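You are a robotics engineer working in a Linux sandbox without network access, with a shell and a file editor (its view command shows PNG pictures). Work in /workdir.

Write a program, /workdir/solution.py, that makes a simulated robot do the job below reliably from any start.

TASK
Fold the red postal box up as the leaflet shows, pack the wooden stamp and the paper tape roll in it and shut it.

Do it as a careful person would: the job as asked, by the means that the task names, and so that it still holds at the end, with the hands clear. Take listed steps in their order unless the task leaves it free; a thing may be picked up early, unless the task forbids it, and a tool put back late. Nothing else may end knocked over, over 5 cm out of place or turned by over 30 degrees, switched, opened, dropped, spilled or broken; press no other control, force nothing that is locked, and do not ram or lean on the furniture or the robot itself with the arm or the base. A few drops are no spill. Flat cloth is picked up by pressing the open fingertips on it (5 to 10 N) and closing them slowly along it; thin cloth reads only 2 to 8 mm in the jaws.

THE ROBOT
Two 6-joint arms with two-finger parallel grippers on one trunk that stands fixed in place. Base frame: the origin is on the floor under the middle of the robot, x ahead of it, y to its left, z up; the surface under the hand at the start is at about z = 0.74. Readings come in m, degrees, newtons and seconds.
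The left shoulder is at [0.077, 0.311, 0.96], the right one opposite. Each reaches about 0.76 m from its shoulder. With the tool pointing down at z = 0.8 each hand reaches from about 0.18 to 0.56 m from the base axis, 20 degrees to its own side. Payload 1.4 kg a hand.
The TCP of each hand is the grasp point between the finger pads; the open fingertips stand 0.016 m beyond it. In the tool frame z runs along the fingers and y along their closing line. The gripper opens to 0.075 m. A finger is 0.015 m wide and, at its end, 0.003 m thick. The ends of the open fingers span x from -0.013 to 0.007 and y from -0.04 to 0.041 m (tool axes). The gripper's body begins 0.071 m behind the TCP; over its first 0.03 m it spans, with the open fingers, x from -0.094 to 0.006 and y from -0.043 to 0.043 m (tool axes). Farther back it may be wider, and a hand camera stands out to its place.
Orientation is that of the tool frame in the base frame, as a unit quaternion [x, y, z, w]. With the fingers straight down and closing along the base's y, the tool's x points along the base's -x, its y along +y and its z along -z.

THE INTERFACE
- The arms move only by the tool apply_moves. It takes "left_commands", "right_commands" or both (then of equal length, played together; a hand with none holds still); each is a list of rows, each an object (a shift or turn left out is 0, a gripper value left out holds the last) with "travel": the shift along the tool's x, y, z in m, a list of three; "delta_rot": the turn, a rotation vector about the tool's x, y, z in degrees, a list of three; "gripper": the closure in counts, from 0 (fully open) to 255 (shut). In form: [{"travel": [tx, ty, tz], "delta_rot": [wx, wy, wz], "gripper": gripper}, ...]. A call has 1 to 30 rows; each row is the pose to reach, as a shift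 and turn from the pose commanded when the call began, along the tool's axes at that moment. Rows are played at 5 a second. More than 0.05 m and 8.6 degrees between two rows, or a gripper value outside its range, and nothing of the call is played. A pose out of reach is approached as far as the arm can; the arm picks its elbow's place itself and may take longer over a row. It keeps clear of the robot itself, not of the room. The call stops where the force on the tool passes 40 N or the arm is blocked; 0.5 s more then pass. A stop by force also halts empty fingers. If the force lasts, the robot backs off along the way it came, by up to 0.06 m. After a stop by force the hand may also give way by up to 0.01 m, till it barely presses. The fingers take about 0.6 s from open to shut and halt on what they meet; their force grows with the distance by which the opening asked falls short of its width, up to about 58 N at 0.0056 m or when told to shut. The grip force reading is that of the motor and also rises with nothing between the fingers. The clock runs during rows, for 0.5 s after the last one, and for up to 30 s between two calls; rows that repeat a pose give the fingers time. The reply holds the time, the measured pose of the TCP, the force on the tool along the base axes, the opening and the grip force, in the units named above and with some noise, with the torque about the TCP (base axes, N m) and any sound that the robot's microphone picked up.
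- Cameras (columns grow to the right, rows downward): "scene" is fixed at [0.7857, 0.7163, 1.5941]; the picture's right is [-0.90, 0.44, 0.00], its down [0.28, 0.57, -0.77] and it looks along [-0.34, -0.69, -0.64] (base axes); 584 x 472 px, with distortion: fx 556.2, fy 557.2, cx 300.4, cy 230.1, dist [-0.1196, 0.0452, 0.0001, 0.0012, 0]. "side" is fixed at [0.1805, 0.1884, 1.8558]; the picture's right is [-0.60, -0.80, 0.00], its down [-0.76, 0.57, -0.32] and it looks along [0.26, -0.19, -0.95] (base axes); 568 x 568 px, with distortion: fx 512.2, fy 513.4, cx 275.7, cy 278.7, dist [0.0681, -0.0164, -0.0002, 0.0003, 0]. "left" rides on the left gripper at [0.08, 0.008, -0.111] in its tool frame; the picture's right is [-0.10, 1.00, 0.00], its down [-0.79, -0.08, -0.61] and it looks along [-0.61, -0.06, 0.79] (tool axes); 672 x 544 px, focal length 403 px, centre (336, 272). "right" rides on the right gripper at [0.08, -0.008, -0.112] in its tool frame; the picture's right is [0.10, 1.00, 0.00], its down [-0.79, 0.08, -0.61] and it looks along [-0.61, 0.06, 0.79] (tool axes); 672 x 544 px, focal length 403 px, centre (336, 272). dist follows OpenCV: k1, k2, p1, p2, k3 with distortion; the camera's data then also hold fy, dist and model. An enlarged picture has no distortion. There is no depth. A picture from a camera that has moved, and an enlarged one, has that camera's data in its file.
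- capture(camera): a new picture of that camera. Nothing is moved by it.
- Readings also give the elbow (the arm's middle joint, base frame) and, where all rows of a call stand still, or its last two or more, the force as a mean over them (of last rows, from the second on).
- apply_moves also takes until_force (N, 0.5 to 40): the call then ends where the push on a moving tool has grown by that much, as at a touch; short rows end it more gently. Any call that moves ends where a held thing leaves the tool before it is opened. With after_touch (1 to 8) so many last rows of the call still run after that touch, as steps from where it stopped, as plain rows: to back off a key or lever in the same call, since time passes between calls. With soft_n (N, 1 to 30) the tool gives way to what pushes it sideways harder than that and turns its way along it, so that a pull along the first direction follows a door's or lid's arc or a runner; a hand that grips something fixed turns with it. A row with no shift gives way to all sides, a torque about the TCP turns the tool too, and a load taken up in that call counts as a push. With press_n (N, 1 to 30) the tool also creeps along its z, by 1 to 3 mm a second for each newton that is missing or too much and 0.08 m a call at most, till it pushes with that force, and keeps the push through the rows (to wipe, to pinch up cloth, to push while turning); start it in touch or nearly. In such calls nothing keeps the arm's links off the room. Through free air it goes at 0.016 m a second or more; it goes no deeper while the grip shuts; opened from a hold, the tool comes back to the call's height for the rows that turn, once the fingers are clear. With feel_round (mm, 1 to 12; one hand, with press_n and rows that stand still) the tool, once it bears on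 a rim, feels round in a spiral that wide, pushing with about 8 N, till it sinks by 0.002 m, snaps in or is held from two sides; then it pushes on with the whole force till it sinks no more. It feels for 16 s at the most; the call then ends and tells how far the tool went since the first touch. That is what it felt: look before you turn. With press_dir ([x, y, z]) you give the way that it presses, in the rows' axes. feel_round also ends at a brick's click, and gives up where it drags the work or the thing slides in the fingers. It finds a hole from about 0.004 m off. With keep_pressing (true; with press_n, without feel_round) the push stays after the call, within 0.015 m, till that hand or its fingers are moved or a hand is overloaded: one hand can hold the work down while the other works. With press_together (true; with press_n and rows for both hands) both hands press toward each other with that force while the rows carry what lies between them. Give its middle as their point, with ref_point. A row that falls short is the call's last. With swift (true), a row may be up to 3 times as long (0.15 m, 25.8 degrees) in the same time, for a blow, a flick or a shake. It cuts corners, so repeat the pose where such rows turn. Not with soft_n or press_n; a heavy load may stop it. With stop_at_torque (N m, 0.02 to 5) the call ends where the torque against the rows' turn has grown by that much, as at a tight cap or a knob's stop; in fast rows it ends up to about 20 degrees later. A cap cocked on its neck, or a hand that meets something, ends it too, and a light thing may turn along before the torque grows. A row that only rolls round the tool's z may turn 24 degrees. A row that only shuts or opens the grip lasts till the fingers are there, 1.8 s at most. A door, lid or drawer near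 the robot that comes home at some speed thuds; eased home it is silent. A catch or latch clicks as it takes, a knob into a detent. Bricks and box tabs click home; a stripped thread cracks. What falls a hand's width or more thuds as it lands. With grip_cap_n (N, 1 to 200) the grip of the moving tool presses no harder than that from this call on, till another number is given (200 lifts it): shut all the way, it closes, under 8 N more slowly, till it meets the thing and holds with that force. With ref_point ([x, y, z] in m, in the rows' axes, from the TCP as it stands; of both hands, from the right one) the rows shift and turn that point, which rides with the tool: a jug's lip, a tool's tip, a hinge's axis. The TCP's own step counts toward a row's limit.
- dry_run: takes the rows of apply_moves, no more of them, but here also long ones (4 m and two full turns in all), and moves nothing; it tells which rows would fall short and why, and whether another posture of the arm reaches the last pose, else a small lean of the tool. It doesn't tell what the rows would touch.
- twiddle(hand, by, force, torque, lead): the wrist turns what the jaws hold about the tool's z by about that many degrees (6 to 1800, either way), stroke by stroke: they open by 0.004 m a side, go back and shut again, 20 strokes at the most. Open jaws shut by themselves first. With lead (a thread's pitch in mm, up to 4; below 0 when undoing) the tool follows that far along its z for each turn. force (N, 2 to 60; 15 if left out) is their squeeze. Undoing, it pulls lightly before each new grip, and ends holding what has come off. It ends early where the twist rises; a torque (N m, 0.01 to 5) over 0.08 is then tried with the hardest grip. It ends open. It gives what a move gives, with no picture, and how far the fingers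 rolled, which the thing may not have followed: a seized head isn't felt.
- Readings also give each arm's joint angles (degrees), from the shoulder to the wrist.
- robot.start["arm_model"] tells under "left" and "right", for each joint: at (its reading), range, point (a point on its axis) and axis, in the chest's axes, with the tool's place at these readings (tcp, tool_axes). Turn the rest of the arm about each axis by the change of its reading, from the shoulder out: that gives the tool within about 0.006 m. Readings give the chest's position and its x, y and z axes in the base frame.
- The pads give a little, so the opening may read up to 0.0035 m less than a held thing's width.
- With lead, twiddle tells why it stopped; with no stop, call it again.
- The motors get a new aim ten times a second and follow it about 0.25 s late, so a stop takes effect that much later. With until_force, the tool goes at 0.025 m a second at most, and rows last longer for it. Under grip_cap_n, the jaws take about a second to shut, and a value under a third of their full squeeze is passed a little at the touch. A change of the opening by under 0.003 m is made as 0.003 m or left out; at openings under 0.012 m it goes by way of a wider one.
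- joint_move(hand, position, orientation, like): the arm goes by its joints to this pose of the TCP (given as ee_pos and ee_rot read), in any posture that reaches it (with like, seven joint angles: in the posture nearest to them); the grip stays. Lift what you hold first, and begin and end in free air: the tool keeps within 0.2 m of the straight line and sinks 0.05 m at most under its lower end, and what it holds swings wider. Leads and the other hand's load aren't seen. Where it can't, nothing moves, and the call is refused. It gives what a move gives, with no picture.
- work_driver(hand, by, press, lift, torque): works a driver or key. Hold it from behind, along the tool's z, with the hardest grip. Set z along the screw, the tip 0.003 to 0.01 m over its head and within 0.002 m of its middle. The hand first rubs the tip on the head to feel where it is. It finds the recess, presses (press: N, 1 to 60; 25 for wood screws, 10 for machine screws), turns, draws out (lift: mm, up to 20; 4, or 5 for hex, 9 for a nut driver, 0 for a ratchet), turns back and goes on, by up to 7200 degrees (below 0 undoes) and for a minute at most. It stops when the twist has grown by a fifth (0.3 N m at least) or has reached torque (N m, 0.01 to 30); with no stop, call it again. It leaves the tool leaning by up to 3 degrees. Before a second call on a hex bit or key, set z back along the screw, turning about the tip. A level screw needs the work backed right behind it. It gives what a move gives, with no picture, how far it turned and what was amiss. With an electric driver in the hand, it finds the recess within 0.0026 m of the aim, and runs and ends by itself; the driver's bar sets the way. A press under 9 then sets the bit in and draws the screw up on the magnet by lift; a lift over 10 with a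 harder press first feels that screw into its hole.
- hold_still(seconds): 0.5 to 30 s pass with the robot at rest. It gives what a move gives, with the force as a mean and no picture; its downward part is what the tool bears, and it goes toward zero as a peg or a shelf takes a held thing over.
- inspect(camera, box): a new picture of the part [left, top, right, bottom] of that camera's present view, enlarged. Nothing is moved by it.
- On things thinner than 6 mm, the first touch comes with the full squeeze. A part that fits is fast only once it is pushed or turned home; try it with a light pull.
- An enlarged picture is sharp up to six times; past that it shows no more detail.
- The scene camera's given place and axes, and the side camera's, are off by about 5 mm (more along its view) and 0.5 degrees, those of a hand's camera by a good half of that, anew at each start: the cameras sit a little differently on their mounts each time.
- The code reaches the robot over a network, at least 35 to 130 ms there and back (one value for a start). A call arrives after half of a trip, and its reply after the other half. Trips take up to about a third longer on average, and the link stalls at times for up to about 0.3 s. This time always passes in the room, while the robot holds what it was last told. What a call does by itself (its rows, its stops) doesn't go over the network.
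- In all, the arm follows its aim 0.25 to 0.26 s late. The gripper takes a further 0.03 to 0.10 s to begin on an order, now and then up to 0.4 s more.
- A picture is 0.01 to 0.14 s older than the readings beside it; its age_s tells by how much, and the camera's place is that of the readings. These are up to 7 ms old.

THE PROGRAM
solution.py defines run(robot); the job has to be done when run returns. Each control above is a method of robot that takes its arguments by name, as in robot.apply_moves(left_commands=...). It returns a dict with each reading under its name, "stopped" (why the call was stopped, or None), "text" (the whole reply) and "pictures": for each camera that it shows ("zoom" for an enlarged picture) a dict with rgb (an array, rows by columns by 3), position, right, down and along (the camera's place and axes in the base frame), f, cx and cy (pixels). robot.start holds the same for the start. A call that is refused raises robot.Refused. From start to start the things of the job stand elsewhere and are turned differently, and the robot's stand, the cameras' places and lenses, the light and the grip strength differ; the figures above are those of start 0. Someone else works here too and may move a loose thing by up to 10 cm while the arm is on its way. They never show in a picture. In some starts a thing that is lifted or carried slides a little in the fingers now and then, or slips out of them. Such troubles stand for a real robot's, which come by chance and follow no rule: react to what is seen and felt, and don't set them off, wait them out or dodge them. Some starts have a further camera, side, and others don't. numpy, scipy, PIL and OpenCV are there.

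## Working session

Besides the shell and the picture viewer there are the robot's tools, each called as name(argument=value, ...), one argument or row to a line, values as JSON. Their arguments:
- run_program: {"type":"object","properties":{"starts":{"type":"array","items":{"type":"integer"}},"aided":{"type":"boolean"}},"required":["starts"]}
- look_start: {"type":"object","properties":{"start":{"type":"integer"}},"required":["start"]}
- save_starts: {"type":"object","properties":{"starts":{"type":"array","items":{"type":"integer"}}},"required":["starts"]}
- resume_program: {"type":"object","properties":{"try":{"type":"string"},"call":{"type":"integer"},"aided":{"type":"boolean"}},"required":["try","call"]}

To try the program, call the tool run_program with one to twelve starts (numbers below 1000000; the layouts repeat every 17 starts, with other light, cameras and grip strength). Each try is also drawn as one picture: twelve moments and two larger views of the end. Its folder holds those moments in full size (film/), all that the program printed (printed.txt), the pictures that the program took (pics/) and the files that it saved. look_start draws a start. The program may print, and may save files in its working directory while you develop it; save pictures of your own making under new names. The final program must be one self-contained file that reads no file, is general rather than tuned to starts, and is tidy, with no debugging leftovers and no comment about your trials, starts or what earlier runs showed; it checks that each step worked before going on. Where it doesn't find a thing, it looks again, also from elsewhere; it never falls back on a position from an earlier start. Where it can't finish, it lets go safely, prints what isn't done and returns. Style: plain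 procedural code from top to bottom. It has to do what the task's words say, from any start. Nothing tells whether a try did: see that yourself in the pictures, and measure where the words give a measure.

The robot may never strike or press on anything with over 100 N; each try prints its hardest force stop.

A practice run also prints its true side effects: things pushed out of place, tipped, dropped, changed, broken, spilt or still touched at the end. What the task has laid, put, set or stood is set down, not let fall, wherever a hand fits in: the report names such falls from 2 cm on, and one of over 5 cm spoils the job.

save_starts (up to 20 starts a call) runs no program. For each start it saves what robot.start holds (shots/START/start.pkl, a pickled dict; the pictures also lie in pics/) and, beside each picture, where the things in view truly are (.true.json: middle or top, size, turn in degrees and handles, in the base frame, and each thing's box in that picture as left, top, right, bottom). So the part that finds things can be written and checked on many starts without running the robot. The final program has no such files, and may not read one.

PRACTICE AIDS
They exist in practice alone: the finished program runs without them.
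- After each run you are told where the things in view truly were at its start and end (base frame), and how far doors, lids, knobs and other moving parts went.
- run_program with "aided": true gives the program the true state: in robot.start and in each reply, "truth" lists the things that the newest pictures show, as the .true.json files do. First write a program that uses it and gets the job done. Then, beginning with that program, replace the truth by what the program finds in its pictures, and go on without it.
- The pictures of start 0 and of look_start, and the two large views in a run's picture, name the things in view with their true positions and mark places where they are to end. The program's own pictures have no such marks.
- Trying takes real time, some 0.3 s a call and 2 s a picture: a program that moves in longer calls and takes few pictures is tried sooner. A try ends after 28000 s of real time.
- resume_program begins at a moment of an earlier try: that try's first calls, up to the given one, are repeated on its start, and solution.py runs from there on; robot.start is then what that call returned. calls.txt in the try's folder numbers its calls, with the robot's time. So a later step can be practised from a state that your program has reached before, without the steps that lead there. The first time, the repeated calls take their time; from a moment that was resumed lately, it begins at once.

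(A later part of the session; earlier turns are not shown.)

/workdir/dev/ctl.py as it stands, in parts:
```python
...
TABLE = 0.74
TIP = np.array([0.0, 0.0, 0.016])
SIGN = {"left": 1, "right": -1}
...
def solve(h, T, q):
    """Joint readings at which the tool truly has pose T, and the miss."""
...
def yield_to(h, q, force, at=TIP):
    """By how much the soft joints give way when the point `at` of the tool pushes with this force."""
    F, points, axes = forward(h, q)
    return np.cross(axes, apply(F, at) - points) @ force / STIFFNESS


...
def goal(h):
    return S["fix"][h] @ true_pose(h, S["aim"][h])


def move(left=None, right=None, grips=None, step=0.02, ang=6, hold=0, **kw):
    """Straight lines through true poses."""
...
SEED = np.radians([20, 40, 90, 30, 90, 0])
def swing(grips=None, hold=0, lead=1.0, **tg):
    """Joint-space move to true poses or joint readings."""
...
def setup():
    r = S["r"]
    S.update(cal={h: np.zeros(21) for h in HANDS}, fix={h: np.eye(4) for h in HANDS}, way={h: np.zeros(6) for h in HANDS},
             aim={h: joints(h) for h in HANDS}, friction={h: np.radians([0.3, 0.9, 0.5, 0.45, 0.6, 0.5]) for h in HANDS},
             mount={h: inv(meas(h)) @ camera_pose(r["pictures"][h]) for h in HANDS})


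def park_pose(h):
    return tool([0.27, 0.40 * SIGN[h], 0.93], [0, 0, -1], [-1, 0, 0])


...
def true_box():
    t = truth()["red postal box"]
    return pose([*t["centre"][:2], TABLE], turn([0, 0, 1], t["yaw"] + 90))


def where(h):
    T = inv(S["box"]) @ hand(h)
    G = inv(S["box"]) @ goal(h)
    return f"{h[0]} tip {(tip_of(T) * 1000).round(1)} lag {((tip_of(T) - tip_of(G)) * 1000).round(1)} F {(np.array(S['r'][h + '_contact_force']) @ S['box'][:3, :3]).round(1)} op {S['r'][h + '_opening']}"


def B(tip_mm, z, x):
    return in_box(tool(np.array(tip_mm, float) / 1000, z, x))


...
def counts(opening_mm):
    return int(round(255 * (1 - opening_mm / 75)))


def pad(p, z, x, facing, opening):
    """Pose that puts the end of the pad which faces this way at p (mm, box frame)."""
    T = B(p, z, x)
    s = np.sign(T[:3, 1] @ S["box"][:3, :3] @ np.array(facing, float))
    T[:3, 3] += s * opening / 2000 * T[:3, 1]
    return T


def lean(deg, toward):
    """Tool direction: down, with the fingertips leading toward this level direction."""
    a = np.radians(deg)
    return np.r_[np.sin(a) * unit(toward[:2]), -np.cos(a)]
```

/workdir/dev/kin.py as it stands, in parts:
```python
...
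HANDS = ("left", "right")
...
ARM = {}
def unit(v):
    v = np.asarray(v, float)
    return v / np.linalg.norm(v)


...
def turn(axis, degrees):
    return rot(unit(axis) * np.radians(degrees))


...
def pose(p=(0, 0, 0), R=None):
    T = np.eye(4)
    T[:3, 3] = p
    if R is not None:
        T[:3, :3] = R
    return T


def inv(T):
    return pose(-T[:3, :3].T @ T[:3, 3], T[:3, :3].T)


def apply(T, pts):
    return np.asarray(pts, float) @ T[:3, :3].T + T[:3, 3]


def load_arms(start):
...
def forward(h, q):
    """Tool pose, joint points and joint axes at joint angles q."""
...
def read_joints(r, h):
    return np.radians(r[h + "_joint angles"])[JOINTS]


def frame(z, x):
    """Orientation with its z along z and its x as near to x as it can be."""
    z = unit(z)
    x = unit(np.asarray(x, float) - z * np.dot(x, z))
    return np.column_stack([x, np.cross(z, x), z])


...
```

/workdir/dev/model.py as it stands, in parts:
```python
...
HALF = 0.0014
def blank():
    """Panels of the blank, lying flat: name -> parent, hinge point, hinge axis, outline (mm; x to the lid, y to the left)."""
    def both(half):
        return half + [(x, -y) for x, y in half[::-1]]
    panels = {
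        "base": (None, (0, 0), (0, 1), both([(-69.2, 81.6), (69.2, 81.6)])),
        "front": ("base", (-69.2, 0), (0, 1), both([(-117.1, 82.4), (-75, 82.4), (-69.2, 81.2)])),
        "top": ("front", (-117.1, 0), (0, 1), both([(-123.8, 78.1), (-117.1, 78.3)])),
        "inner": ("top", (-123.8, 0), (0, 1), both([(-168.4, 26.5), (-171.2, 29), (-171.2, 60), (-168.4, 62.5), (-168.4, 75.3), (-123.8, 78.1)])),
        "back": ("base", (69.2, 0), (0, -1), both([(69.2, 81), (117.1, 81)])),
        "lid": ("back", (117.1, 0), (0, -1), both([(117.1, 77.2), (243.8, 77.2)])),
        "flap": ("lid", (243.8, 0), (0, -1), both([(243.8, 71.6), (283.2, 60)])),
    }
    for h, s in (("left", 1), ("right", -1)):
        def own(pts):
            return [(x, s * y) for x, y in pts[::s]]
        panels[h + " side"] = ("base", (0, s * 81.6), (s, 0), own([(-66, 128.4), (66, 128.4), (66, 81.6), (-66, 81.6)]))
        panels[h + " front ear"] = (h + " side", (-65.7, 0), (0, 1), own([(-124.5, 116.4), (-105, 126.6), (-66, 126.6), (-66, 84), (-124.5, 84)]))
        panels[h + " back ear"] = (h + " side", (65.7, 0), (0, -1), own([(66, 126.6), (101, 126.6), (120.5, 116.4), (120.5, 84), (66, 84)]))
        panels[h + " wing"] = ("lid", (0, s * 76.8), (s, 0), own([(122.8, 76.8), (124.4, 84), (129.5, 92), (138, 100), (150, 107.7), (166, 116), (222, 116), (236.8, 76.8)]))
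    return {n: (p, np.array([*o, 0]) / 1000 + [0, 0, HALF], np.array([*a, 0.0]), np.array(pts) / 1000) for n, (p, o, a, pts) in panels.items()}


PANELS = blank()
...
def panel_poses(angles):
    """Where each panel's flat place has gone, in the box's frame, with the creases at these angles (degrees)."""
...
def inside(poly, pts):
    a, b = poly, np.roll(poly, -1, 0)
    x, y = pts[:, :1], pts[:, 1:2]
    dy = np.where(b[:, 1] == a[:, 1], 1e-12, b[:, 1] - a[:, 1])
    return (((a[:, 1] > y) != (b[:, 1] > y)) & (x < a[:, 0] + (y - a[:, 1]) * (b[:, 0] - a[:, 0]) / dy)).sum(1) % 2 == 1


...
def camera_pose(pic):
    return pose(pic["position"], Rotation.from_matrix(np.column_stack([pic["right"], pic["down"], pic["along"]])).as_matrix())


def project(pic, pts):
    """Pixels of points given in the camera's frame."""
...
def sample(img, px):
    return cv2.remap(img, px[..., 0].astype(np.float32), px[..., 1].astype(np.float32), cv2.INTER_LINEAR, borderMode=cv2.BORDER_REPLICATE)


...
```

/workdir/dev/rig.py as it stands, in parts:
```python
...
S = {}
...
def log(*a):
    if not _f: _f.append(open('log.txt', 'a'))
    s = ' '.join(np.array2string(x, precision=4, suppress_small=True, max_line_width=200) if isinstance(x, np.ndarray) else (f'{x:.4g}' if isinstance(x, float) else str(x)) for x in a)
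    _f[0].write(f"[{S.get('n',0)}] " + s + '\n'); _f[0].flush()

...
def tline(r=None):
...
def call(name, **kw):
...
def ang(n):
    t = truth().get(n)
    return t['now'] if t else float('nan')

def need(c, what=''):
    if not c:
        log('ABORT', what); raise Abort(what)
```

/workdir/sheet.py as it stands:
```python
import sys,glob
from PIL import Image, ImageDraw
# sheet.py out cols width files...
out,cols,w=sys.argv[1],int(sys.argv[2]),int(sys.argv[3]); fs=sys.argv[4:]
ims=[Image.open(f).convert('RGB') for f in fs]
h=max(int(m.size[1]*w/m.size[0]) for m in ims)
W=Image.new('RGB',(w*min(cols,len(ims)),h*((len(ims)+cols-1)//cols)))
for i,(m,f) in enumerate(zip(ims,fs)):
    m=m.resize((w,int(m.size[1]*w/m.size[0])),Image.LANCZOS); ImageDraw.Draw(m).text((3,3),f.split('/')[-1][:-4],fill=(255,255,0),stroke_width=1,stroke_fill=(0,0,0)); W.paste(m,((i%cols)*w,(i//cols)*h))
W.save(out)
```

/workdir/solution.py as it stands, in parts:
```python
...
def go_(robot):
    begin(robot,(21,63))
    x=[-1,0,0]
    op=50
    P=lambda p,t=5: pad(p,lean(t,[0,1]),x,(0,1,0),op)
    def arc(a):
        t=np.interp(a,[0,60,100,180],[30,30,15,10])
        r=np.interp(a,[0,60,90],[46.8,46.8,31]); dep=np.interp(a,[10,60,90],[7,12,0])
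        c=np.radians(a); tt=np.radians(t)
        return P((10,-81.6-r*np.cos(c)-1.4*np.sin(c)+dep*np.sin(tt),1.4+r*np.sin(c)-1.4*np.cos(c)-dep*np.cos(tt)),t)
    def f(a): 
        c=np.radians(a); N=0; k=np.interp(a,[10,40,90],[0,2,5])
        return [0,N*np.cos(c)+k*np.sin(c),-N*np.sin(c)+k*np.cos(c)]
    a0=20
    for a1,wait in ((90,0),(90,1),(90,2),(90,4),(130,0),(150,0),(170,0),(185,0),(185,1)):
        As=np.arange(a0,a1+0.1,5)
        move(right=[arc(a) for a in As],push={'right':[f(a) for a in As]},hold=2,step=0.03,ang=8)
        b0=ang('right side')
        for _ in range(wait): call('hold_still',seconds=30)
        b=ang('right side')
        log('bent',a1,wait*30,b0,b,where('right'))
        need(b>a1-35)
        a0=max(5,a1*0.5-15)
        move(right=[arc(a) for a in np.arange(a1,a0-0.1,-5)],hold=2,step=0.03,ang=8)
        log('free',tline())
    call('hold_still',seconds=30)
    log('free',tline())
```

```bash
cd /workdir
python3 - <<'E'
import sys; sys.path.insert(0,'dev')
from ctl import *
st=pickle.load(open('shots/0/start.pkl','rb')); load_arms(st)
for h in HANDS:
    q=read_joints(st,h); F,p,a=forward(h,q)
    print(h,np.degrees(ARM[h]['range']).round().tolist())
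    print((apply(inv(F),p)*1000).round(0)); print((a@F[:3,:3]).round(2)); print(p.round(3))
E
ls runs/009_start0/film | head -3; python3 sheet.py pics/a.png 2 700 runs/021_start0/film/*0[48]* 2>&1 | tail -1; ls runs/021_start0/film
```

```text
left [[-148.0, 173.0], [-88.0, 118.0], [2.0, 175.0], [-88.0, 88.0], [2.0, 178.0], [-118.0, 118.0]]
[[ 280. -209.   29.]
 [ 263. -198.  -11.]
 [ 170. -133. -250.]
 [ -43.    1. -240.]
 [ -77.   21. -166.]
 [ -44.    0. -131.]]
[[ 0.   -0.03  1.  ]
 [ 0.53  0.85  0.02]
 [ 0.53  0.85  0.02]
 [ 0.53  0.85  0.02]
 [-0.85  0.53 -0.  ]
 [ 0.    0.   -1.  ]]
[[0.06  0.3   0.919]
 [0.077 0.311 0.96 ]
 [0.169 0.37  1.2  ]
 [0.382 0.505 1.195]
 [0.416 0.527 1.121]
 [0.383 0.507 1.085]]
right [[-148.0, 173.0], [-88.0, 118.0], [2.0, 175.0], [-88.0, 88.0], [2.0, 178.0], [-118.0, 118.0]]
[[ 282. -102.   56.]
 [ 263.  -95.   15.]
 [ 198.  -72. -240.]
 [ -44.    1. -240.]
 [ -82.   11. -166.]
 [ -44.   -0. -131.]]
[[-0.01  0.01 -1.  ]
 [ 0.29  0.96  0.01]
 [ 0.29  0.96  0.01]
 [ 0.29  0.96  0.01]
 [ 0.96 -0.29 -0.  ]
 [-0.   -0.    1.  ]]
[[ 0.06  -0.3    0.919]
 [ 0.079 -0.294  0.96 ]
 [ 0.142 -0.275  1.216]
 [ 0.384 -0.201  1.218]
 [ 0.422 -0.189  1.145]
 [ 0.385 -0.2    1.109]]
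00_0s.png
01_6s.png
02_12s.png
00_78s.png
01_83s.png
02_89s.png
03_106s.png
04_113s.png
05_124s.png
06_132s.png
07_143s.png
08_151s.png
09_191s.png
10_206s.png
11_211s.png
```

View /workdir/runs/021_start0/film.png

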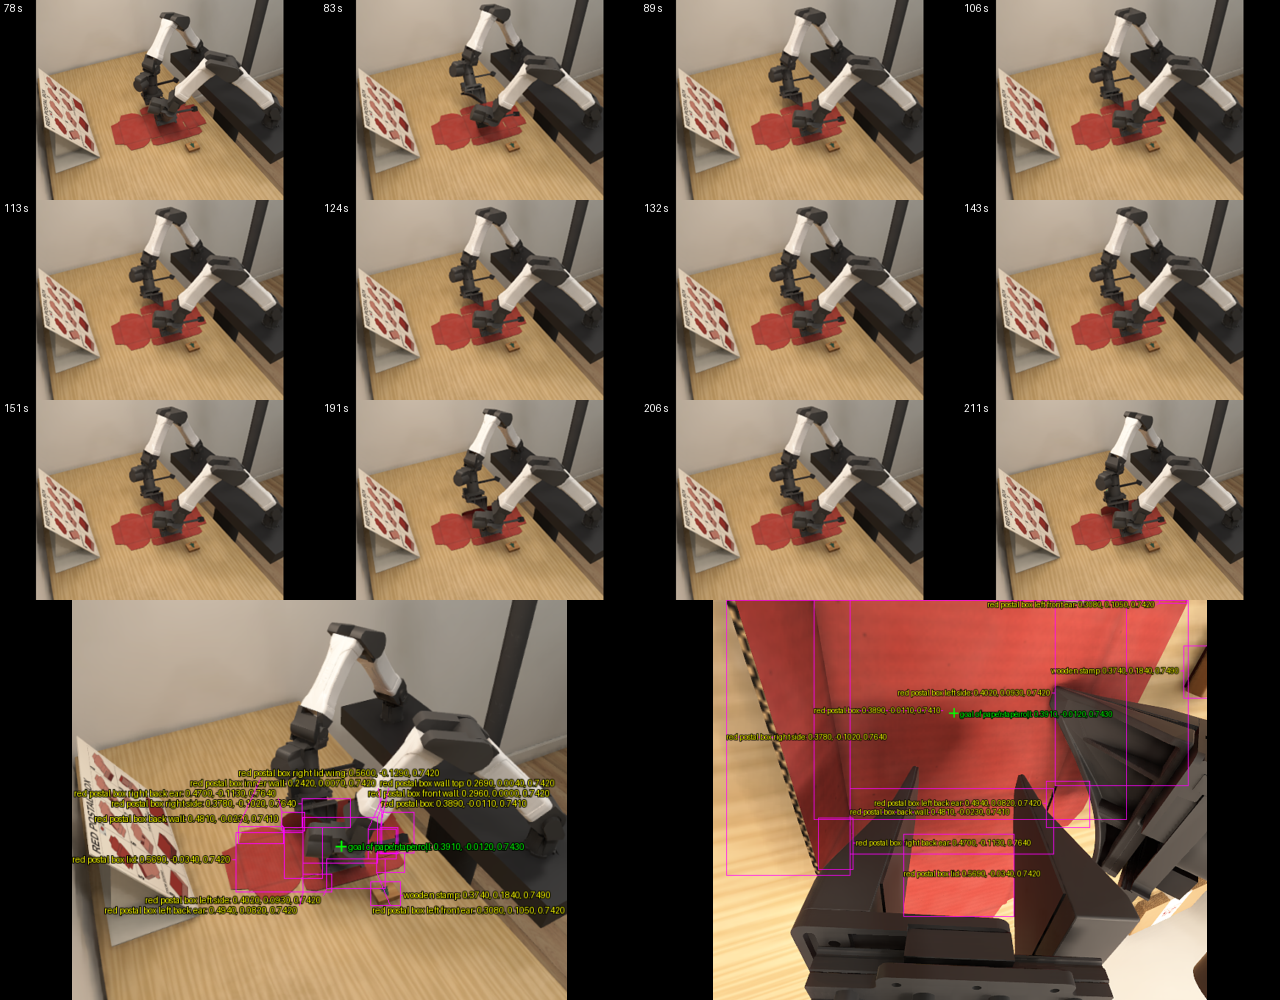

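```bash
cd /workdir; cat > top.py <<'E'
import sys; sys.path.insert(0,'dev')
from ctl import *
def top(pic,z=0.74,mm=2.4,x0=0.0,x1=0.9,y0=-0.5,y1=0.5):
    xs=np.arange(x1,x0,-mm/1000); ys=np.arange(y1,y0,-mm/1000)
    P=np.stack([*np.meshgrid(xs,ys,indexing='ij'),np.full((len(xs),len(ys)),z)],-1)
    im=sample(pic['rgb'],project(pic,apply(inv(camera_pose(pic)),P)))[...,::-1].copy()
    for x in np.arange(0.1,0.9,0.1): cv2.line(im,(0,int((x1-x)/mm*1000)),(8,int((x1-x)/mm*1000)),(0,255,255),2)
    return im
if __name__=='__main__':
    ims=[]
    for n in (14,1,3,7,11,8,16,12,5,4,9,15):
        st=pickle.load(open(f'shots/{n}/start.pkl','rb'))
        im=top(st['pictures']['side']); cv2.putText(im,str(n),(10,20),0,0.7,(0,255,255),2); ims.append(im)
    cv2.imwrite('pics/a.png',np.vstack([np.hstack(ims[i:i+4]) for i in range(0,12,4)]))
E
python3 top.py
```

```text
(no output)
```

View /workdir/pics/a.png

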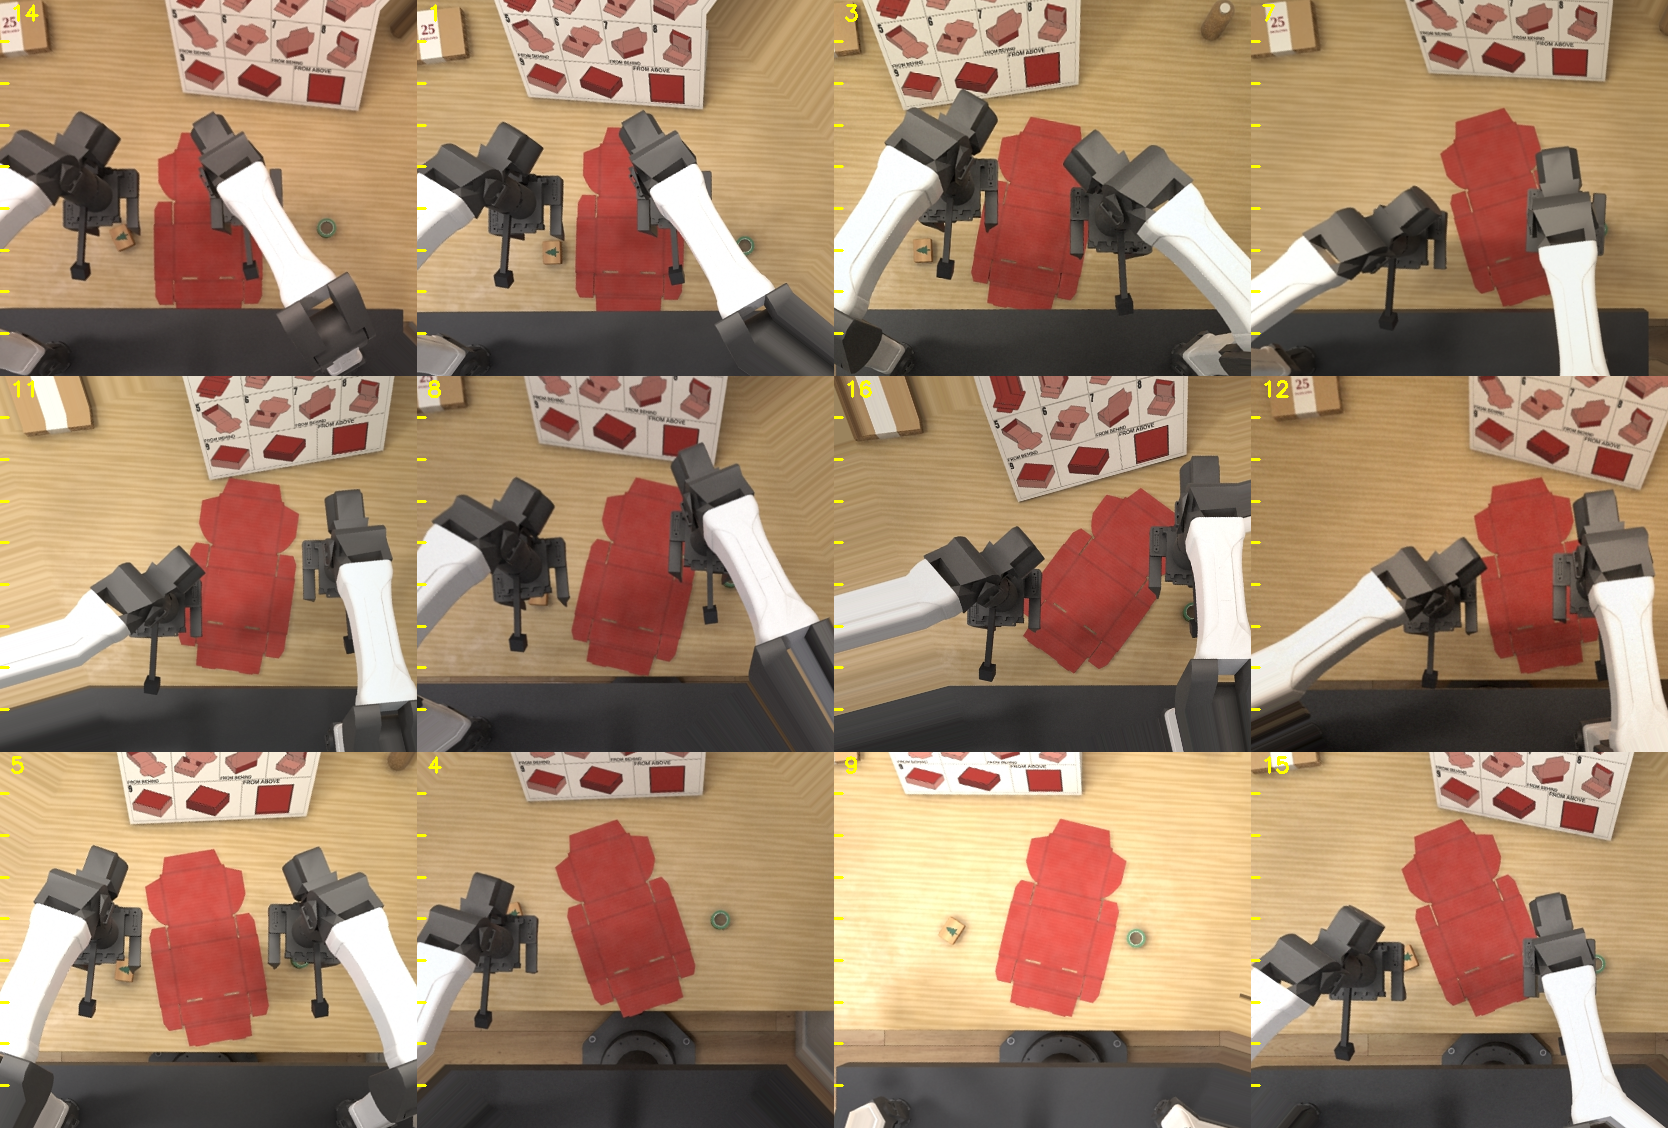

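```bash
cd /workdir; cat > e7.py <<'E'
import sys; sys.path.insert(0,'dev')
from ctl import *
ims=[]
def box(im,pic,lo,hi,k):
    c=np.array([[x,y,z] for x in (lo[0],hi[0]) for y in (lo[1],hi[1]) for z in (lo[2],hi[2])])
    for i in range(8):
        for j in (1,2,4):
            if not i&j:
                P=c[i]+(c[i+j]-c[i])*np.linspace(0,1,20)[:,None]
                p=project(pic,apply(inv(camera_pose(pic)),P))
                cv2.polylines(im,[(p*k*8).astype(np.int32)],False,(0,255,0),1,cv2.LINE_AA,3)
for n in (0,4,9,14,3,12):
    st=pickle.load(open(f'shots/{n}/start.pkl','rb')); pic=st['pictures']['scene']
    print(n,pic['position'])
    im=np.ascontiguousarray((255*(pic['rgb'][...,::-1]/255.)**0.6).astype(np.uint8))
    box(im,pic,(-0.04,-0.40,0.83),(0.16,0.40,0.89),1); ims.append(im)
cv2.imwrite('pics/a.png',np.vstack([np.hstack(ims[i:i+3]) for i in range(0,6,3)]))
E
python3 e7.py
```

```text
0 [0.7857 0.7163 1.5941]
4 [-0.0677  0.8206  1.5639]
9 [0.1411 0.4603 1.6992]
14 [0.2003 0.6526 1.384 ]
3 [0.0753 0.6688 1.373 ]
12 [0.7001 0.4474 1.4865]
```

View /workdir/pics/a.png

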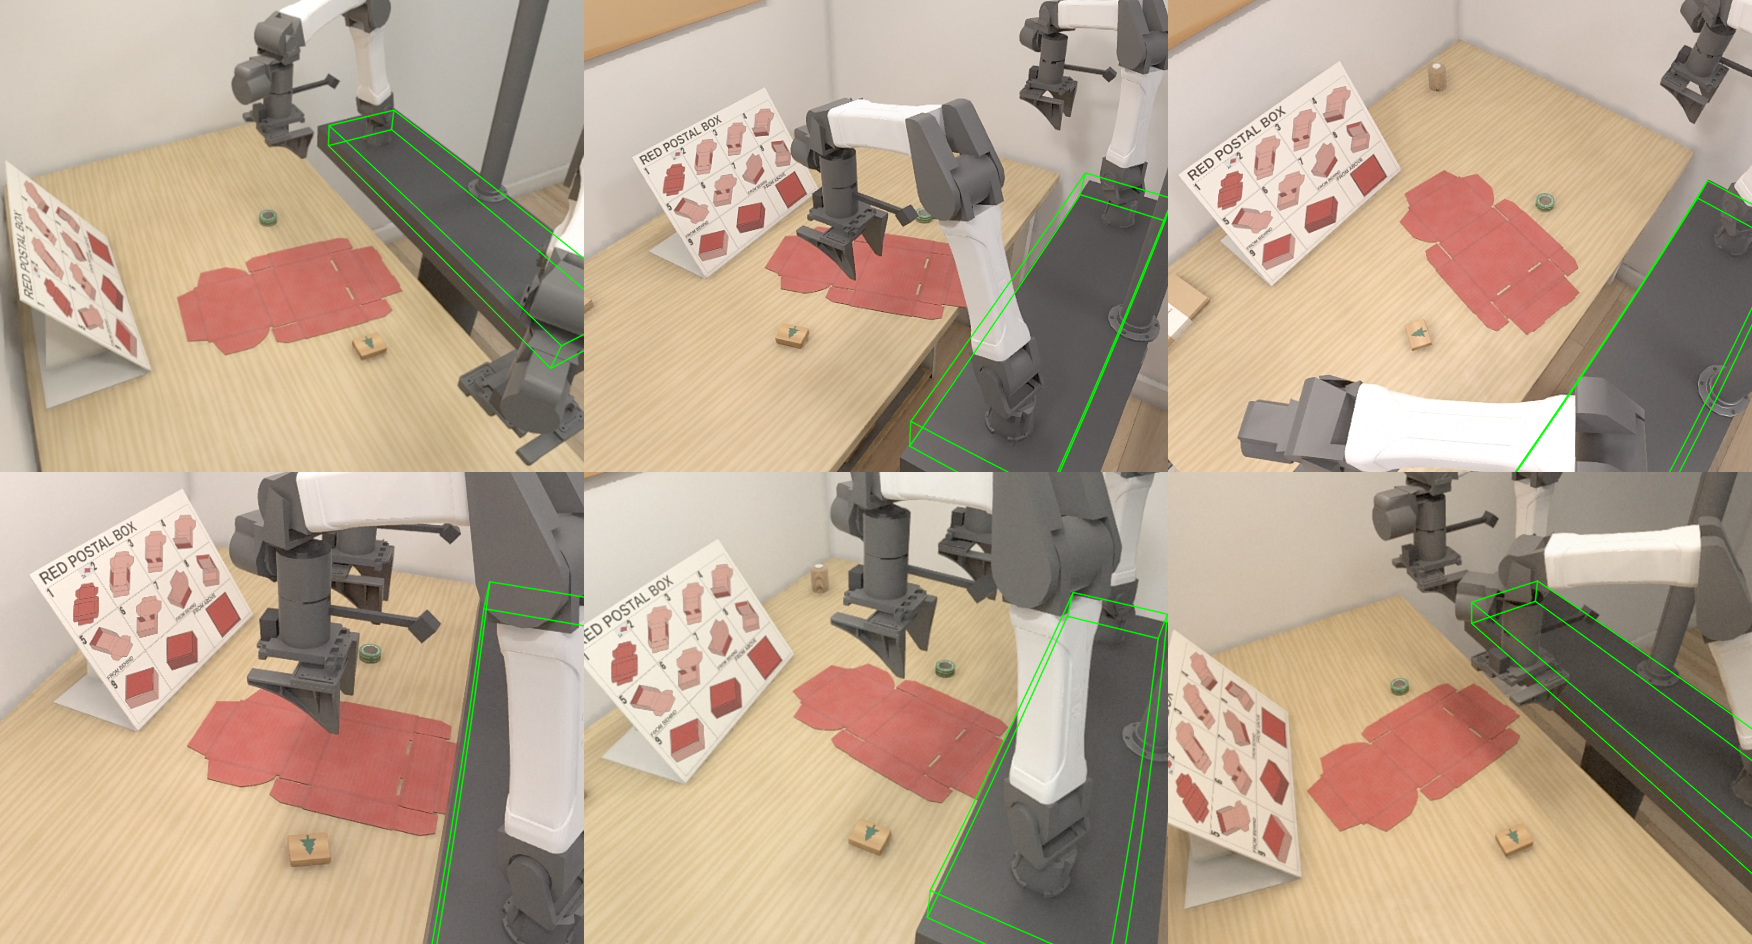

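```bash
cd /workdir; sed -i 's/(-0.04,-0.40,0.83),(0.16,0.40,0.89)/(-0.16,-0.42,0.78),(0.16,0.42,0.845)/; s/for n in (0,4,9,14,3,12)/for n in (0,4,12)/; s/range(0,6,3)/range(0,3,3)/' e7.py; python3 e7.py
```

```text
0 [0.7857 0.7163 1.5941]
4 [-0.0677  0.8206  1.5639]
12 [0.7001 0.4474 1.4865]
```

View /workdir/pics/a.png

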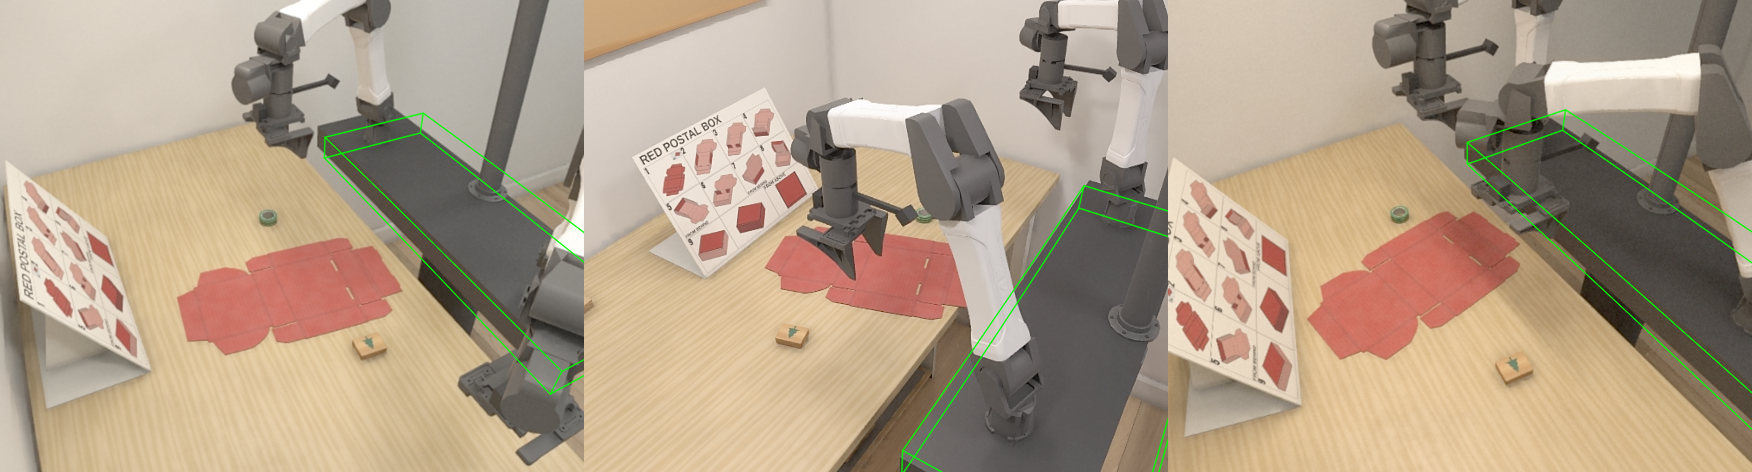

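```bash
cd /workdir
cat > dev/off.py <<'E'
"""Offline kinematic check of the sequence: reach, joint limits, clearances, drawings."""
import json, glob, pickle, sys
import rig, ctl
from ctl import *
from scipy.spatial import cKDTree, ConvexHull

def prism(prof, y0, y1):
    return np.array([(x, y, z) for (x, z), a, b in zip(prof, y0, y1) for y in (a, b)], float)

def cyl(a, b, r):
    a, b = np.array(a, float), np.array(b, float)
    d = unit(b - a); e = unit(np.cross(d, [0.3, 0.5, 0.81])); f = np.cross(d, e)
    return np.array([p + r * (np.cos(t) * e + np.sin(t) * f) for p in (a, b) for t in np.arange(10) * np.pi / 5])

def cuboid(lo, hi):
    return np.array([(x, y, z) for x in (lo[0], hi[0]) for y in (lo[1], hi[1]) for z in (lo[2], hi[2])], float)

def surface(V, d):
    H = ConvexHull(V); out = []
    for s in H.simplices:
        a, b, c = V[s]; n = int(max(np.linalg.norm(b - a), np.linalg.norm(c - a), np.linalg.norm(c - b)) / d) + 1
        out += [a + (b - a) * i / n + (c - a) * j / n for i in range(n + 1) for j in range(n + 1 - i)]
    out = np.array(out); _, k = np.unique((out / d * 1.5).round(), axis=0, return_index=True)
    return np.vstack([out[k], V])

FINGER = [prism([(6.5, 16), (-6, 16), (-30, -10), (6.5, -10)], [0] * 4, [2.2, 2.2, 6.5, 6.5]),
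          prism([(6.5, -10), (-30, -10), (-46, -28), (6.5, -28)], [0] * 4, [6.5, 6.5, 15, 15]),
          prism([(6.5, -28), (-46, -28), (-94, -53), (-94, -62), (6.5, -62)], [0] * 5, [15, 15, 27, 27, 27])]
BODY = [cuboid((-94, -43, -86), (6, 43, -62)), cyl((-44, 0, -86), (-44, 0, -166), 29), cuboid((-15, -6, -124), (90, 6, -112)), cuboid((76, -20, -135), (108, 20, -104))]
FS, BS = np.vstack([surface(V, 4) for V in FINGER]), np.vstack([surface(V, 7) for V in BODY])

def hand_parts(T, grip):
    o = 37.5 * (1 - grip / 255)
    return [apply(T, (V * [1, s, 1] + [0, s * o, 0]) / 1000) for V in FINGER for s in (1, -1)] + [apply(T, V / 1000) for V in BODY]

def hand_points(T, grip):
    o = 37.5 * (1 - grip / 255)
    return apply(T, np.vstack([FS + [0, o, 0], FS * [1, -1, 1] - [0, o, 0]]) / 1000), apply(T, BS / 1000)

def links(h, q):
    F, p, a = forward(h, q)
    s = np.sign((p[4] - p[3]) @ a[4])
    return [(p[1], p[2], 0.04), (p[2], p[3], 0.037), (p[3], p[4] + s * a[4] * 0.01, 0.036), (p[4] - s * a[4] * 0.06, p[4] + s * a[4] * 0.04, 0.034)]

def link_spheres(h, q):
    return np.array([[*(a + (b - a) * t), r] for a, b, r in links(h, q) for t in np.linspace(0, 1, int(np.linalg.norm(b - a) / 0.015) + 2)])

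def gap(qs, grips):
    P = {h: np.vstack(hand_points(forward(h, qs[h])[0], grips[h]))[::2] for h in HANDS}
    L = {h: link_spheres(h, qs[h]) for h in HANDS}
    t = {h: cKDTree(P[h]) for h in HANDS}
    d = t['left'].query(P['right'][::2])[0].min()
    for h, o in (HANDS, HANDS[::-1]): d = min(d, (t[h].query(L[o][:, :3])[0] - L[o][:, 3]).min())
    a, b = L['left'], L['right']
    return min(d, (np.linalg.norm(a[:, None, :3] - b[None, :, :3], axis=2) - a[:, None, 3] - b[None, :, 3]).min())

def bench_gap(P, r=0):
    lo, hi = np.array([-0.16, -0.42, 0.79]), np.array([0.16, 0.42, 0.85])
    d = np.maximum(lo - P, P - hi)
    return (np.where(d.max(1) > 0, np.linalg.norm(np.maximum(d, 0), axis=1), d.max(1)) - r).min()

def panel_gaps(P, angles):
    out = {}
    for n, T in panel_poses(angles).items():
        L = apply(inv(S['box'] @ T), P); poly = PANELS[n][3]
        lo, hi = np.r_[poly.min(0), 0], np.r_[poly.max(0), 2 * HALF]
        L = L[(np.maximum(lo - L, L - hi).max(1) < 0.02)]
        if not len(L): continue
        a, b = poly, np.roll(poly, -1, 0)
        t = np.clip(((L[:, None, :2] - a) * (b - a)).sum(2) / ((b - a) ** 2).sum(1), 0, 1)
        e = np.linalg.norm(L[:, None, :2] - a - t[..., None] * (b - a), axis=2).min(1)
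        ins = inside(poly, L[:, :2])
        dz = np.abs(L[:, 2] - HALF) - HALF
        d = np.where(ins, dz, np.hypot(e, np.maximum(dz, 0)))
        up, dn = ins & (L[:, 2] > HALF) & (L[:, 2] < 0.006), ins & (L[:, 2] < HALF) & (L[:, 2] > -0.003)
        out[n] = d.min()
    return out

REC = []

def offline_drive(paths, grips=None, lead=1.0, push={}, at={}, **kw):
    n = max(len(p) for p in paths.values())
    for i in range(n):
        for h, p in paths.items():
            q = S['aim'][h] = p[min(i, len(p) - 1)]
            f = np.asarray(push.get(h, np.zeros(3)), float) @ S['box'][:3, :3].T
            f = f[min(i, len(f) - 1)] if f.ndim == 2 else f
            S['sent'][h] = q + yield_to(h, q, f, at.get(h, TIP))
        for h, g in (grips or {}).items(): S['grip'][h] = int(g[min(i, len(g) - 1)] if np.ndim(g) else g)
        REC.append(dict(tag=S.get('tag'), call=S['n'], q=dict(S['aim']), sent=dict(S['sent']), grip=dict(S['grip']), box=S['box'].copy(), angles=dict(S.get('angles', {})), last=i == n - 1))
    S['n'] += 1
    return {}

def start(n, box=None):
    st = pickle.load(open(f'/workdir/shots/{n}/start.pkl', 'rb')); load_arms(st)
    th = {}
    for f in glob.glob(f'/workdir/shots/{n}/pics/*.true.json'):
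        for t in json.load(open(f))['things']: th[t['name']] = t
    S.clear(); REC.clear()
    S.update(r=dict(st, truth=list(th.values())), n=0, grip={h: 0 for h in HANDS}, offline=True, misses=[], angles={})
    setup(); S['box'] = true_box() if box is None else pose([box[0], box[1], TABLE], turn([0, 0, 1], box[2]))
    S['aim'] = {h: solve(h, park_pose(h), SEED)[0] for h in HANDS}; S['sent'] = dict(S['aim'])

def patch(*mods):
    for m in (ctl, rig) + mods:
        m.drive = offline_drive
        m.log = lambda *a: S['misses'].append((S.get('tag'), a[2] if isinstance(a[1], str) else a[1])) if a and a[0] == 'MISS' else None
        m.hand = ctl.goal; m.joints = lambda h: S['aim'][h]
        m.call = m.shot = m.picture = lambda *a, **k: {}
        m.need = lambda *a: None; m.where = lambda h: ''; m.snap = lambda: None

def report(panels=False, every=2):
    tags = {}
    for k, r in enumerate(REC):
        if k % every and not r['last']: continue
        t = tags.setdefault(r['tag'], dict(arm=9, sent=9, bench=9, table=9, lim=(99, ''), rows=0, pan={}))
        t['rows'] += every
        t['arm'] = min(t['arm'], gap(r['q'], r['grip'])); t['sent'] = min(t['sent'], gap(r['sent'], r['grip']))
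        for h in HANDS:
            lo, hi = ARM[h]['range'].T
            for q in (r['q'][h], r['sent'][h]):
                m = np.degrees(np.minimum(q - lo, hi - q)) - [0, 0, 15, 0, 0, 0]
                t['lim'] = min(t['lim'], (m.min(), f'{h[0]}{m.argmin() + 1}'))
                f, b = hand_points(forward(h, q)[0], r['grip'][h]); L = link_spheres(h, q)
                t['bench'] = min(t['bench'], bench_gap(np.vstack([f, b])), bench_gap(L[6:, :3], L[6:, 3]))
            f, b = hand_points(forward(h, r['q'][h])[0], r['grip'][h]); L = link_spheres(h, r['q'][h])
            t['table'] = min(t['table'], b[:, 2].min() - TABLE, (L[:, 2] - L[:, 3]).min() - TABLE)
            if panels:
                S['box'] = r['box']
                for n, d in panel_gaps(np.vstack([f, b]), r['angles']).items():
                    key = h[0] + ':' + n; t['pan'][key] = min(t['pan'].get(key, 9), d)
    for tag, t in tags.items():
        t['miss'] = max([m for g, m in S['misses'] if g == tag], default=0)
    return tags

def line(t):
    return f"miss {t['miss']*1000:3.0f} lim {t['lim'][0]:3.0f}{t['lim'][1]} arm {t['arm']*1000:3.0f}/{t['sent']*1000:3.0f} bench {t['bench']*1000:3.0f} table {t['table']*1000:3.0f} " + ' '.join(f'{k}={v*1000:.0f}' for k, v in t['pan'].items() if v < 0.005)

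def render(r, az, el, size=400, span=0.5, centre=(20, 0, 70)):
    d = np.array([np.cos(np.radians(el)) * np.cos(np.radians(az)), np.cos(np.radians(el)) * np.sin(np.radians(az)), np.sin(np.radians(el))])
    rt = np.array([-np.sin(np.radians(az)), np.cos(np.radians(az)), 0]); up = np.cross(d, rt)
    M = np.array([rt, -up, d]) @ r['box'][:3, :3].T; c = apply(r['box'], np.array(centre) / 1000)
    im = np.full((size, size, 3), 235, np.uint8); zb = np.full((size, size), -9.0)
    solids = [(cuboid((0, -0.42, 0.79), (0.16, 0.42, 0.85)), (90, 90, 90))]
    for n, T in panel_poses(r['angles']).items():
        solids.append((apply(r['box'] @ T, [(*p, z) for p in PANELS[n][3] for z in (0, 2 * HALF)]), (70, 70, 230)))
    for h, col in (('left', (200, 150, 90)), ('right', (100, 190, 100))):
        solids += [(V, col) for V in hand_parts(forward(h, r['q'][h])[0], r['grip'][h])] + [(cyl(a, b, rad), col) for a, b, rad in links(h, r['q'][h])]
    Y, X = np.mgrid[:size, :size]
    for V, col in solids:
        C = (V - c) @ M.T; H = ConvexHull(C)
        for s, e in zip(H.simplices, H.equations):
            if e[2] < 1e-3: continue
            p = C[s, :2] / span * size + size / 2
            x0, y0 = np.clip(p.min(0).astype(int), 0, size); x1, y1 = np.clip(p.max(0).astype(int) + 2, 0, size)
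            if x1 <= x0 or y1 <= y0: continue
            m = np.zeros((y1 - y0, x1 - x0), np.uint8); cv2.fillConvexPoly(m, ((p - [x0, y0]) * 8).astype(np.int32), 1, 8, 3)
            z = np.clip(-(e[0] * (X[y0:y1, x0:x1] - size / 2) * span / size + e[1] * (Y[y0:y1, x0:x1] - size / 2) * span / size + e[3]) / e[2], C[s, 2].min(), C[s, 2].max())
            m = (m > 0) & (z > zb[y0:y1, x0:x1]); zb[y0:y1, x0:x1][m] = z[m]
            im[y0:y1, x0:x1][m] = np.array(col) * (0.55 + 0.45 * (e[:3] @ unit([0.4, -0.6, 0.7])))
    cv2.putText(im, f"{r['tag']} {r['call']}", (3, 14), 0, 0.45, (0, 0, 0), 1)
    return im

def sheet(recs, views, cols, **kw):
    ims = [render(r, *v, **kw) for r in recs for v in views]
    ims += [ims[0] * 0] * (-len(ims) % cols)
    cv2.imwrite('/workdir/pics/a.png', np.vstack([np.hstack(ims[i:i + cols]) for i in range(0, len(ims), cols)]))
E
cat > dev/seq.py <<'E'
from ctl import *

OTHER = {"left": "right", "right": "left"}
BACK = [-1, 0, 0]


def tag(name, **angles):
    S["tag"] = name
    S.setdefault("angles", {}).update({k.replace("_", " "): v for k, v in angles.items()})


def heading(deg):
    return np.array([np.cos(np.radians(deg)), np.sin(np.radians(deg)), 0])


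def ramp(force, start=(0, 0, 0), n=4, wait=0):
    return [np.array(start, float) + (np.array(force, float) - start) * max(0, i + 1 - wait) / n for i in range(n + wait)]


def raised(T, mm):
    return pose([0, 0, mm / 1000]) @ T


def press(h, T, force=22):
    move(**{h: [raised(T, 8), T]}, step=0.012, hold=1)
    move(**{h: T}, push={h: ramp([0, 0, -force], n=3)}, hold=3)


def unpress(h, up=70):
    T = goal(h)
    move(**{h: T}, hold=1, push={h: [0, 0, 0]})
    move(**{h: [raised(T, 10), raised(T, up)]})


def side(h):
    o, s = OTHER[h], SIGN[h]
    u, op = -10, 50
    inward = [0, -s, 0]
    tag(h + " side hold")
    H = B((u - 5, -s * 5, 2), lean(40, [0, s]), BACK)
    def P(v, z, t):
        return pad((u, s * v, z), lean(t, inward), BACK, inward, op)
    swing(**{o: raised(H, 75), h: P(140, 70, 5)}, grips={o: 255, h: counts(op)})
    move(**{o: raised(H, 8), h: P(137, 6, 5)}, hold=1)
    move(**{o: H, h: P(136, 0, 5)}, hold=4, push={o: ramp([0, 0, -22]), h: ramp([0, 0, -6])})
    tag(h + " side lift")
    move(**{o: H, h: P(128, 0, 5)}, step=0.002, hold=4, push={o: ramp([0, s * 7, -22], [0, 0, -22], wait=4), h: ramp([0, -s * 15, -6], [0, 0, -6], wait=4)})
    log(where(o), where(h))
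    move(**{h: [P(81.6 + 46.8 * np.cos(a), 46.8 * np.sin(a), 5) for a in np.radians(np.arange(2, 37, 2))]}, push={h: [0, -s * 15, 0]}, hold=1)
    log(tline(), where(h))
    move(**{o: H, h: [goal(h), goal(h), P(135, 28, 15), P(142, 4, 30), P(126, 2, 30)]}, step=0.01, push={o: [0, 0, -22], h: ramp([0, 0, 0], [0, -s * 15, 0], 2)}, hold=1)
    log(tline(), where(h))
    need(ang(h + " side") > 6)
    tag(h + " side fold")
    def arc(a):
        t = np.interp(a, [60, 100, 140], [30, 20, 20])
        r, deep = np.interp(a, [60, 90], [46.8, 32]), np.interp(a, [10, 60, 90], [7, 12, 0])
        c, tt = np.radians(a), np.radians(t)
        return P(81.6 + r * np.cos(c) + 1.4 * np.sin(c) - deep * np.sin(tt), 1.4 + r * np.sin(c) - 1.4 * np.cos(c) - deep * np.cos(tt), t)
    def force(a):
        c, along, across = np.radians(a), np.interp(a, [10, 30, 60], [5, 4, 0]), np.interp(a, [10, 40, 90], [3, 4, 5])
        return [0, -s * (along * np.cos(c) + across * np.sin(c)), across * np.cos(c) - along * np.sin(c)]
    angles = np.arange(10, 151, 5)
    move(**{h: [arc(a) for a in angles]}, push={h: [force(a) for a in angles]}, step=0.03, ang=8)
    call("hold_still", seconds=4)
    log(tline(), where(h))
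    move(**{h: [arc(a) for a in range(140, 59, -15)] + [P(120, 75, 20)]}, step=0.03, ang=8)
    tag(h + " side off", **{h + "_side": 78})
    unpress(o)
    log(tline())


def front_ear(h):
    o, s = OTHER[h], SIGN[h]
    tag(h + " front ear")
    H = B((35, -s * 30, 2), lean(30, [0, s]), BACK)
    az = -s * 50
    R = frame(lean(15, heading(az)), -heading(az))
    edge = np.array([[6.5, 0, 16], [-6, 0, 16], [6.5, 0, 0], [-20, 0, 0]]) - [0, 0, 16]
    edge = np.vstack([edge + [0, k * y, 0] for k in (1, -1) for y in (np.array([2.2, 2.2, 4.8, 4.8]),) for y in [0]]) if 0 else np.array([(x, k * y, z - 16) for x, y, z in ((6.5, 2.2, 16), (-6, 2.2, 16), (6.5, 4.8, 0), (-20, 4.8, 0)) for k in (1, -1)])
    def at(a, back=0):
        c = np.radians(a)
        along, normal = np.array([-np.cos(c), -s * np.sin(c), 0]), np.array([np.sin(c), -s * np.cos(c), 0])
        pts = edge @ R.T
        k = np.argmax(pts @ normal)
        reach = (pts @ normal).max()
        p = np.array([-65.7, s * 85, 32]) + along * (36 - 0.5 * (pts @ along).max()) - normal * (1.4 + reach + back)
        return B(p, R[:, 2], R[:, 0])
    swing(**{o: raised(H, 75), h: raised(at(0, 18), 45)}, grips={o: 255, h: 255})
    move(**{o: raised(H, 8), h: at(0, 18)}, hold=1)
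    move(**{o: H}, hold=4, push={o: ramp([0, 0, -18])})
    move(**{h: [at(a) for a in range(0, 156, 8)]}, hold=5)
    log(tline(), where(h))
    move(**{h: [at(a) for a in range(140, 49, -15)] + [raised(at(50), 45)]})
    tag(h + " front ear off", **{h + "_front_ear": 78})
    unpress(o)
    log(tline())
E
cat > chk.py <<'E'
import sys; sys.path.insert(0,'dev')
import off, seq
from off import *
patch(seq)
def run(n,f,box=None,panels=False):
    start(n,box); f(); return report(panels)
def table(f,ns=range(17)):
    for n in ns:
        t=run(n,f); worst={k:min(v[k] for v in t.values()) for k in ('arm','sent','bench','table','lim')}; worst['miss']=max(v['miss'] for v in t.values()); worst['pan']={}
        print(n,S['box'][:2,3].round(2),line(worst),[k for k,v in t.items() if v['miss'] or v['lim'][0]<2 or v['sent']<0.01 or v['bench']<0.008])
E
cat > e8.py <<'E'
from chk import *
def f():
    seq.side('right'); seq.side('left'); seq.front_ear('right'); seq.front_ear('left')
for k,t in run(0,f,panels=True).items(): print(k,t['rows'],line(t))
table(f)
E
time python3 e8.py
```

```text
Traceback (most recent call last):
  File "/workdir/e8.py", line 4, in <module>
    for k,t in run(0,f,panels=True).items(): print(k,t['rows'],line(t))
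               ~~~^^^^^^^^^^^^^^^^^
  File "/workdir/chk.py", line 6, in run
    start(n,box); f(); return report(panels)
    ~~~~~^^^^^^^
  File "/workdir/dev/off.py", line 101, in start
    setup(); S['box'] = true_box() if box is None else pose([box[0], box[1], TABLE], turn([0, 0, 1], box[2]))
    ~~~~~^^
  File "/workdir/dev/ctl.py", line 184, in setup
    aim={h: joints(h) for h in HANDS}, friction={h: np.radians([0.3, 0.9, 0.5, 0.45, 0.6, 0.5]) for h in HANDS},
            ~~~~~~^^^
  File "/workdir/dev/off.py", line 108, in <lambda>
    m.hand = ctl.goal; m.joints = lambda h: S['aim'][h]
                                            ~^^^^^^^
KeyError: 'aim'

real	0m0.530s
user	0m0.535s
sys	0m0.098s
```

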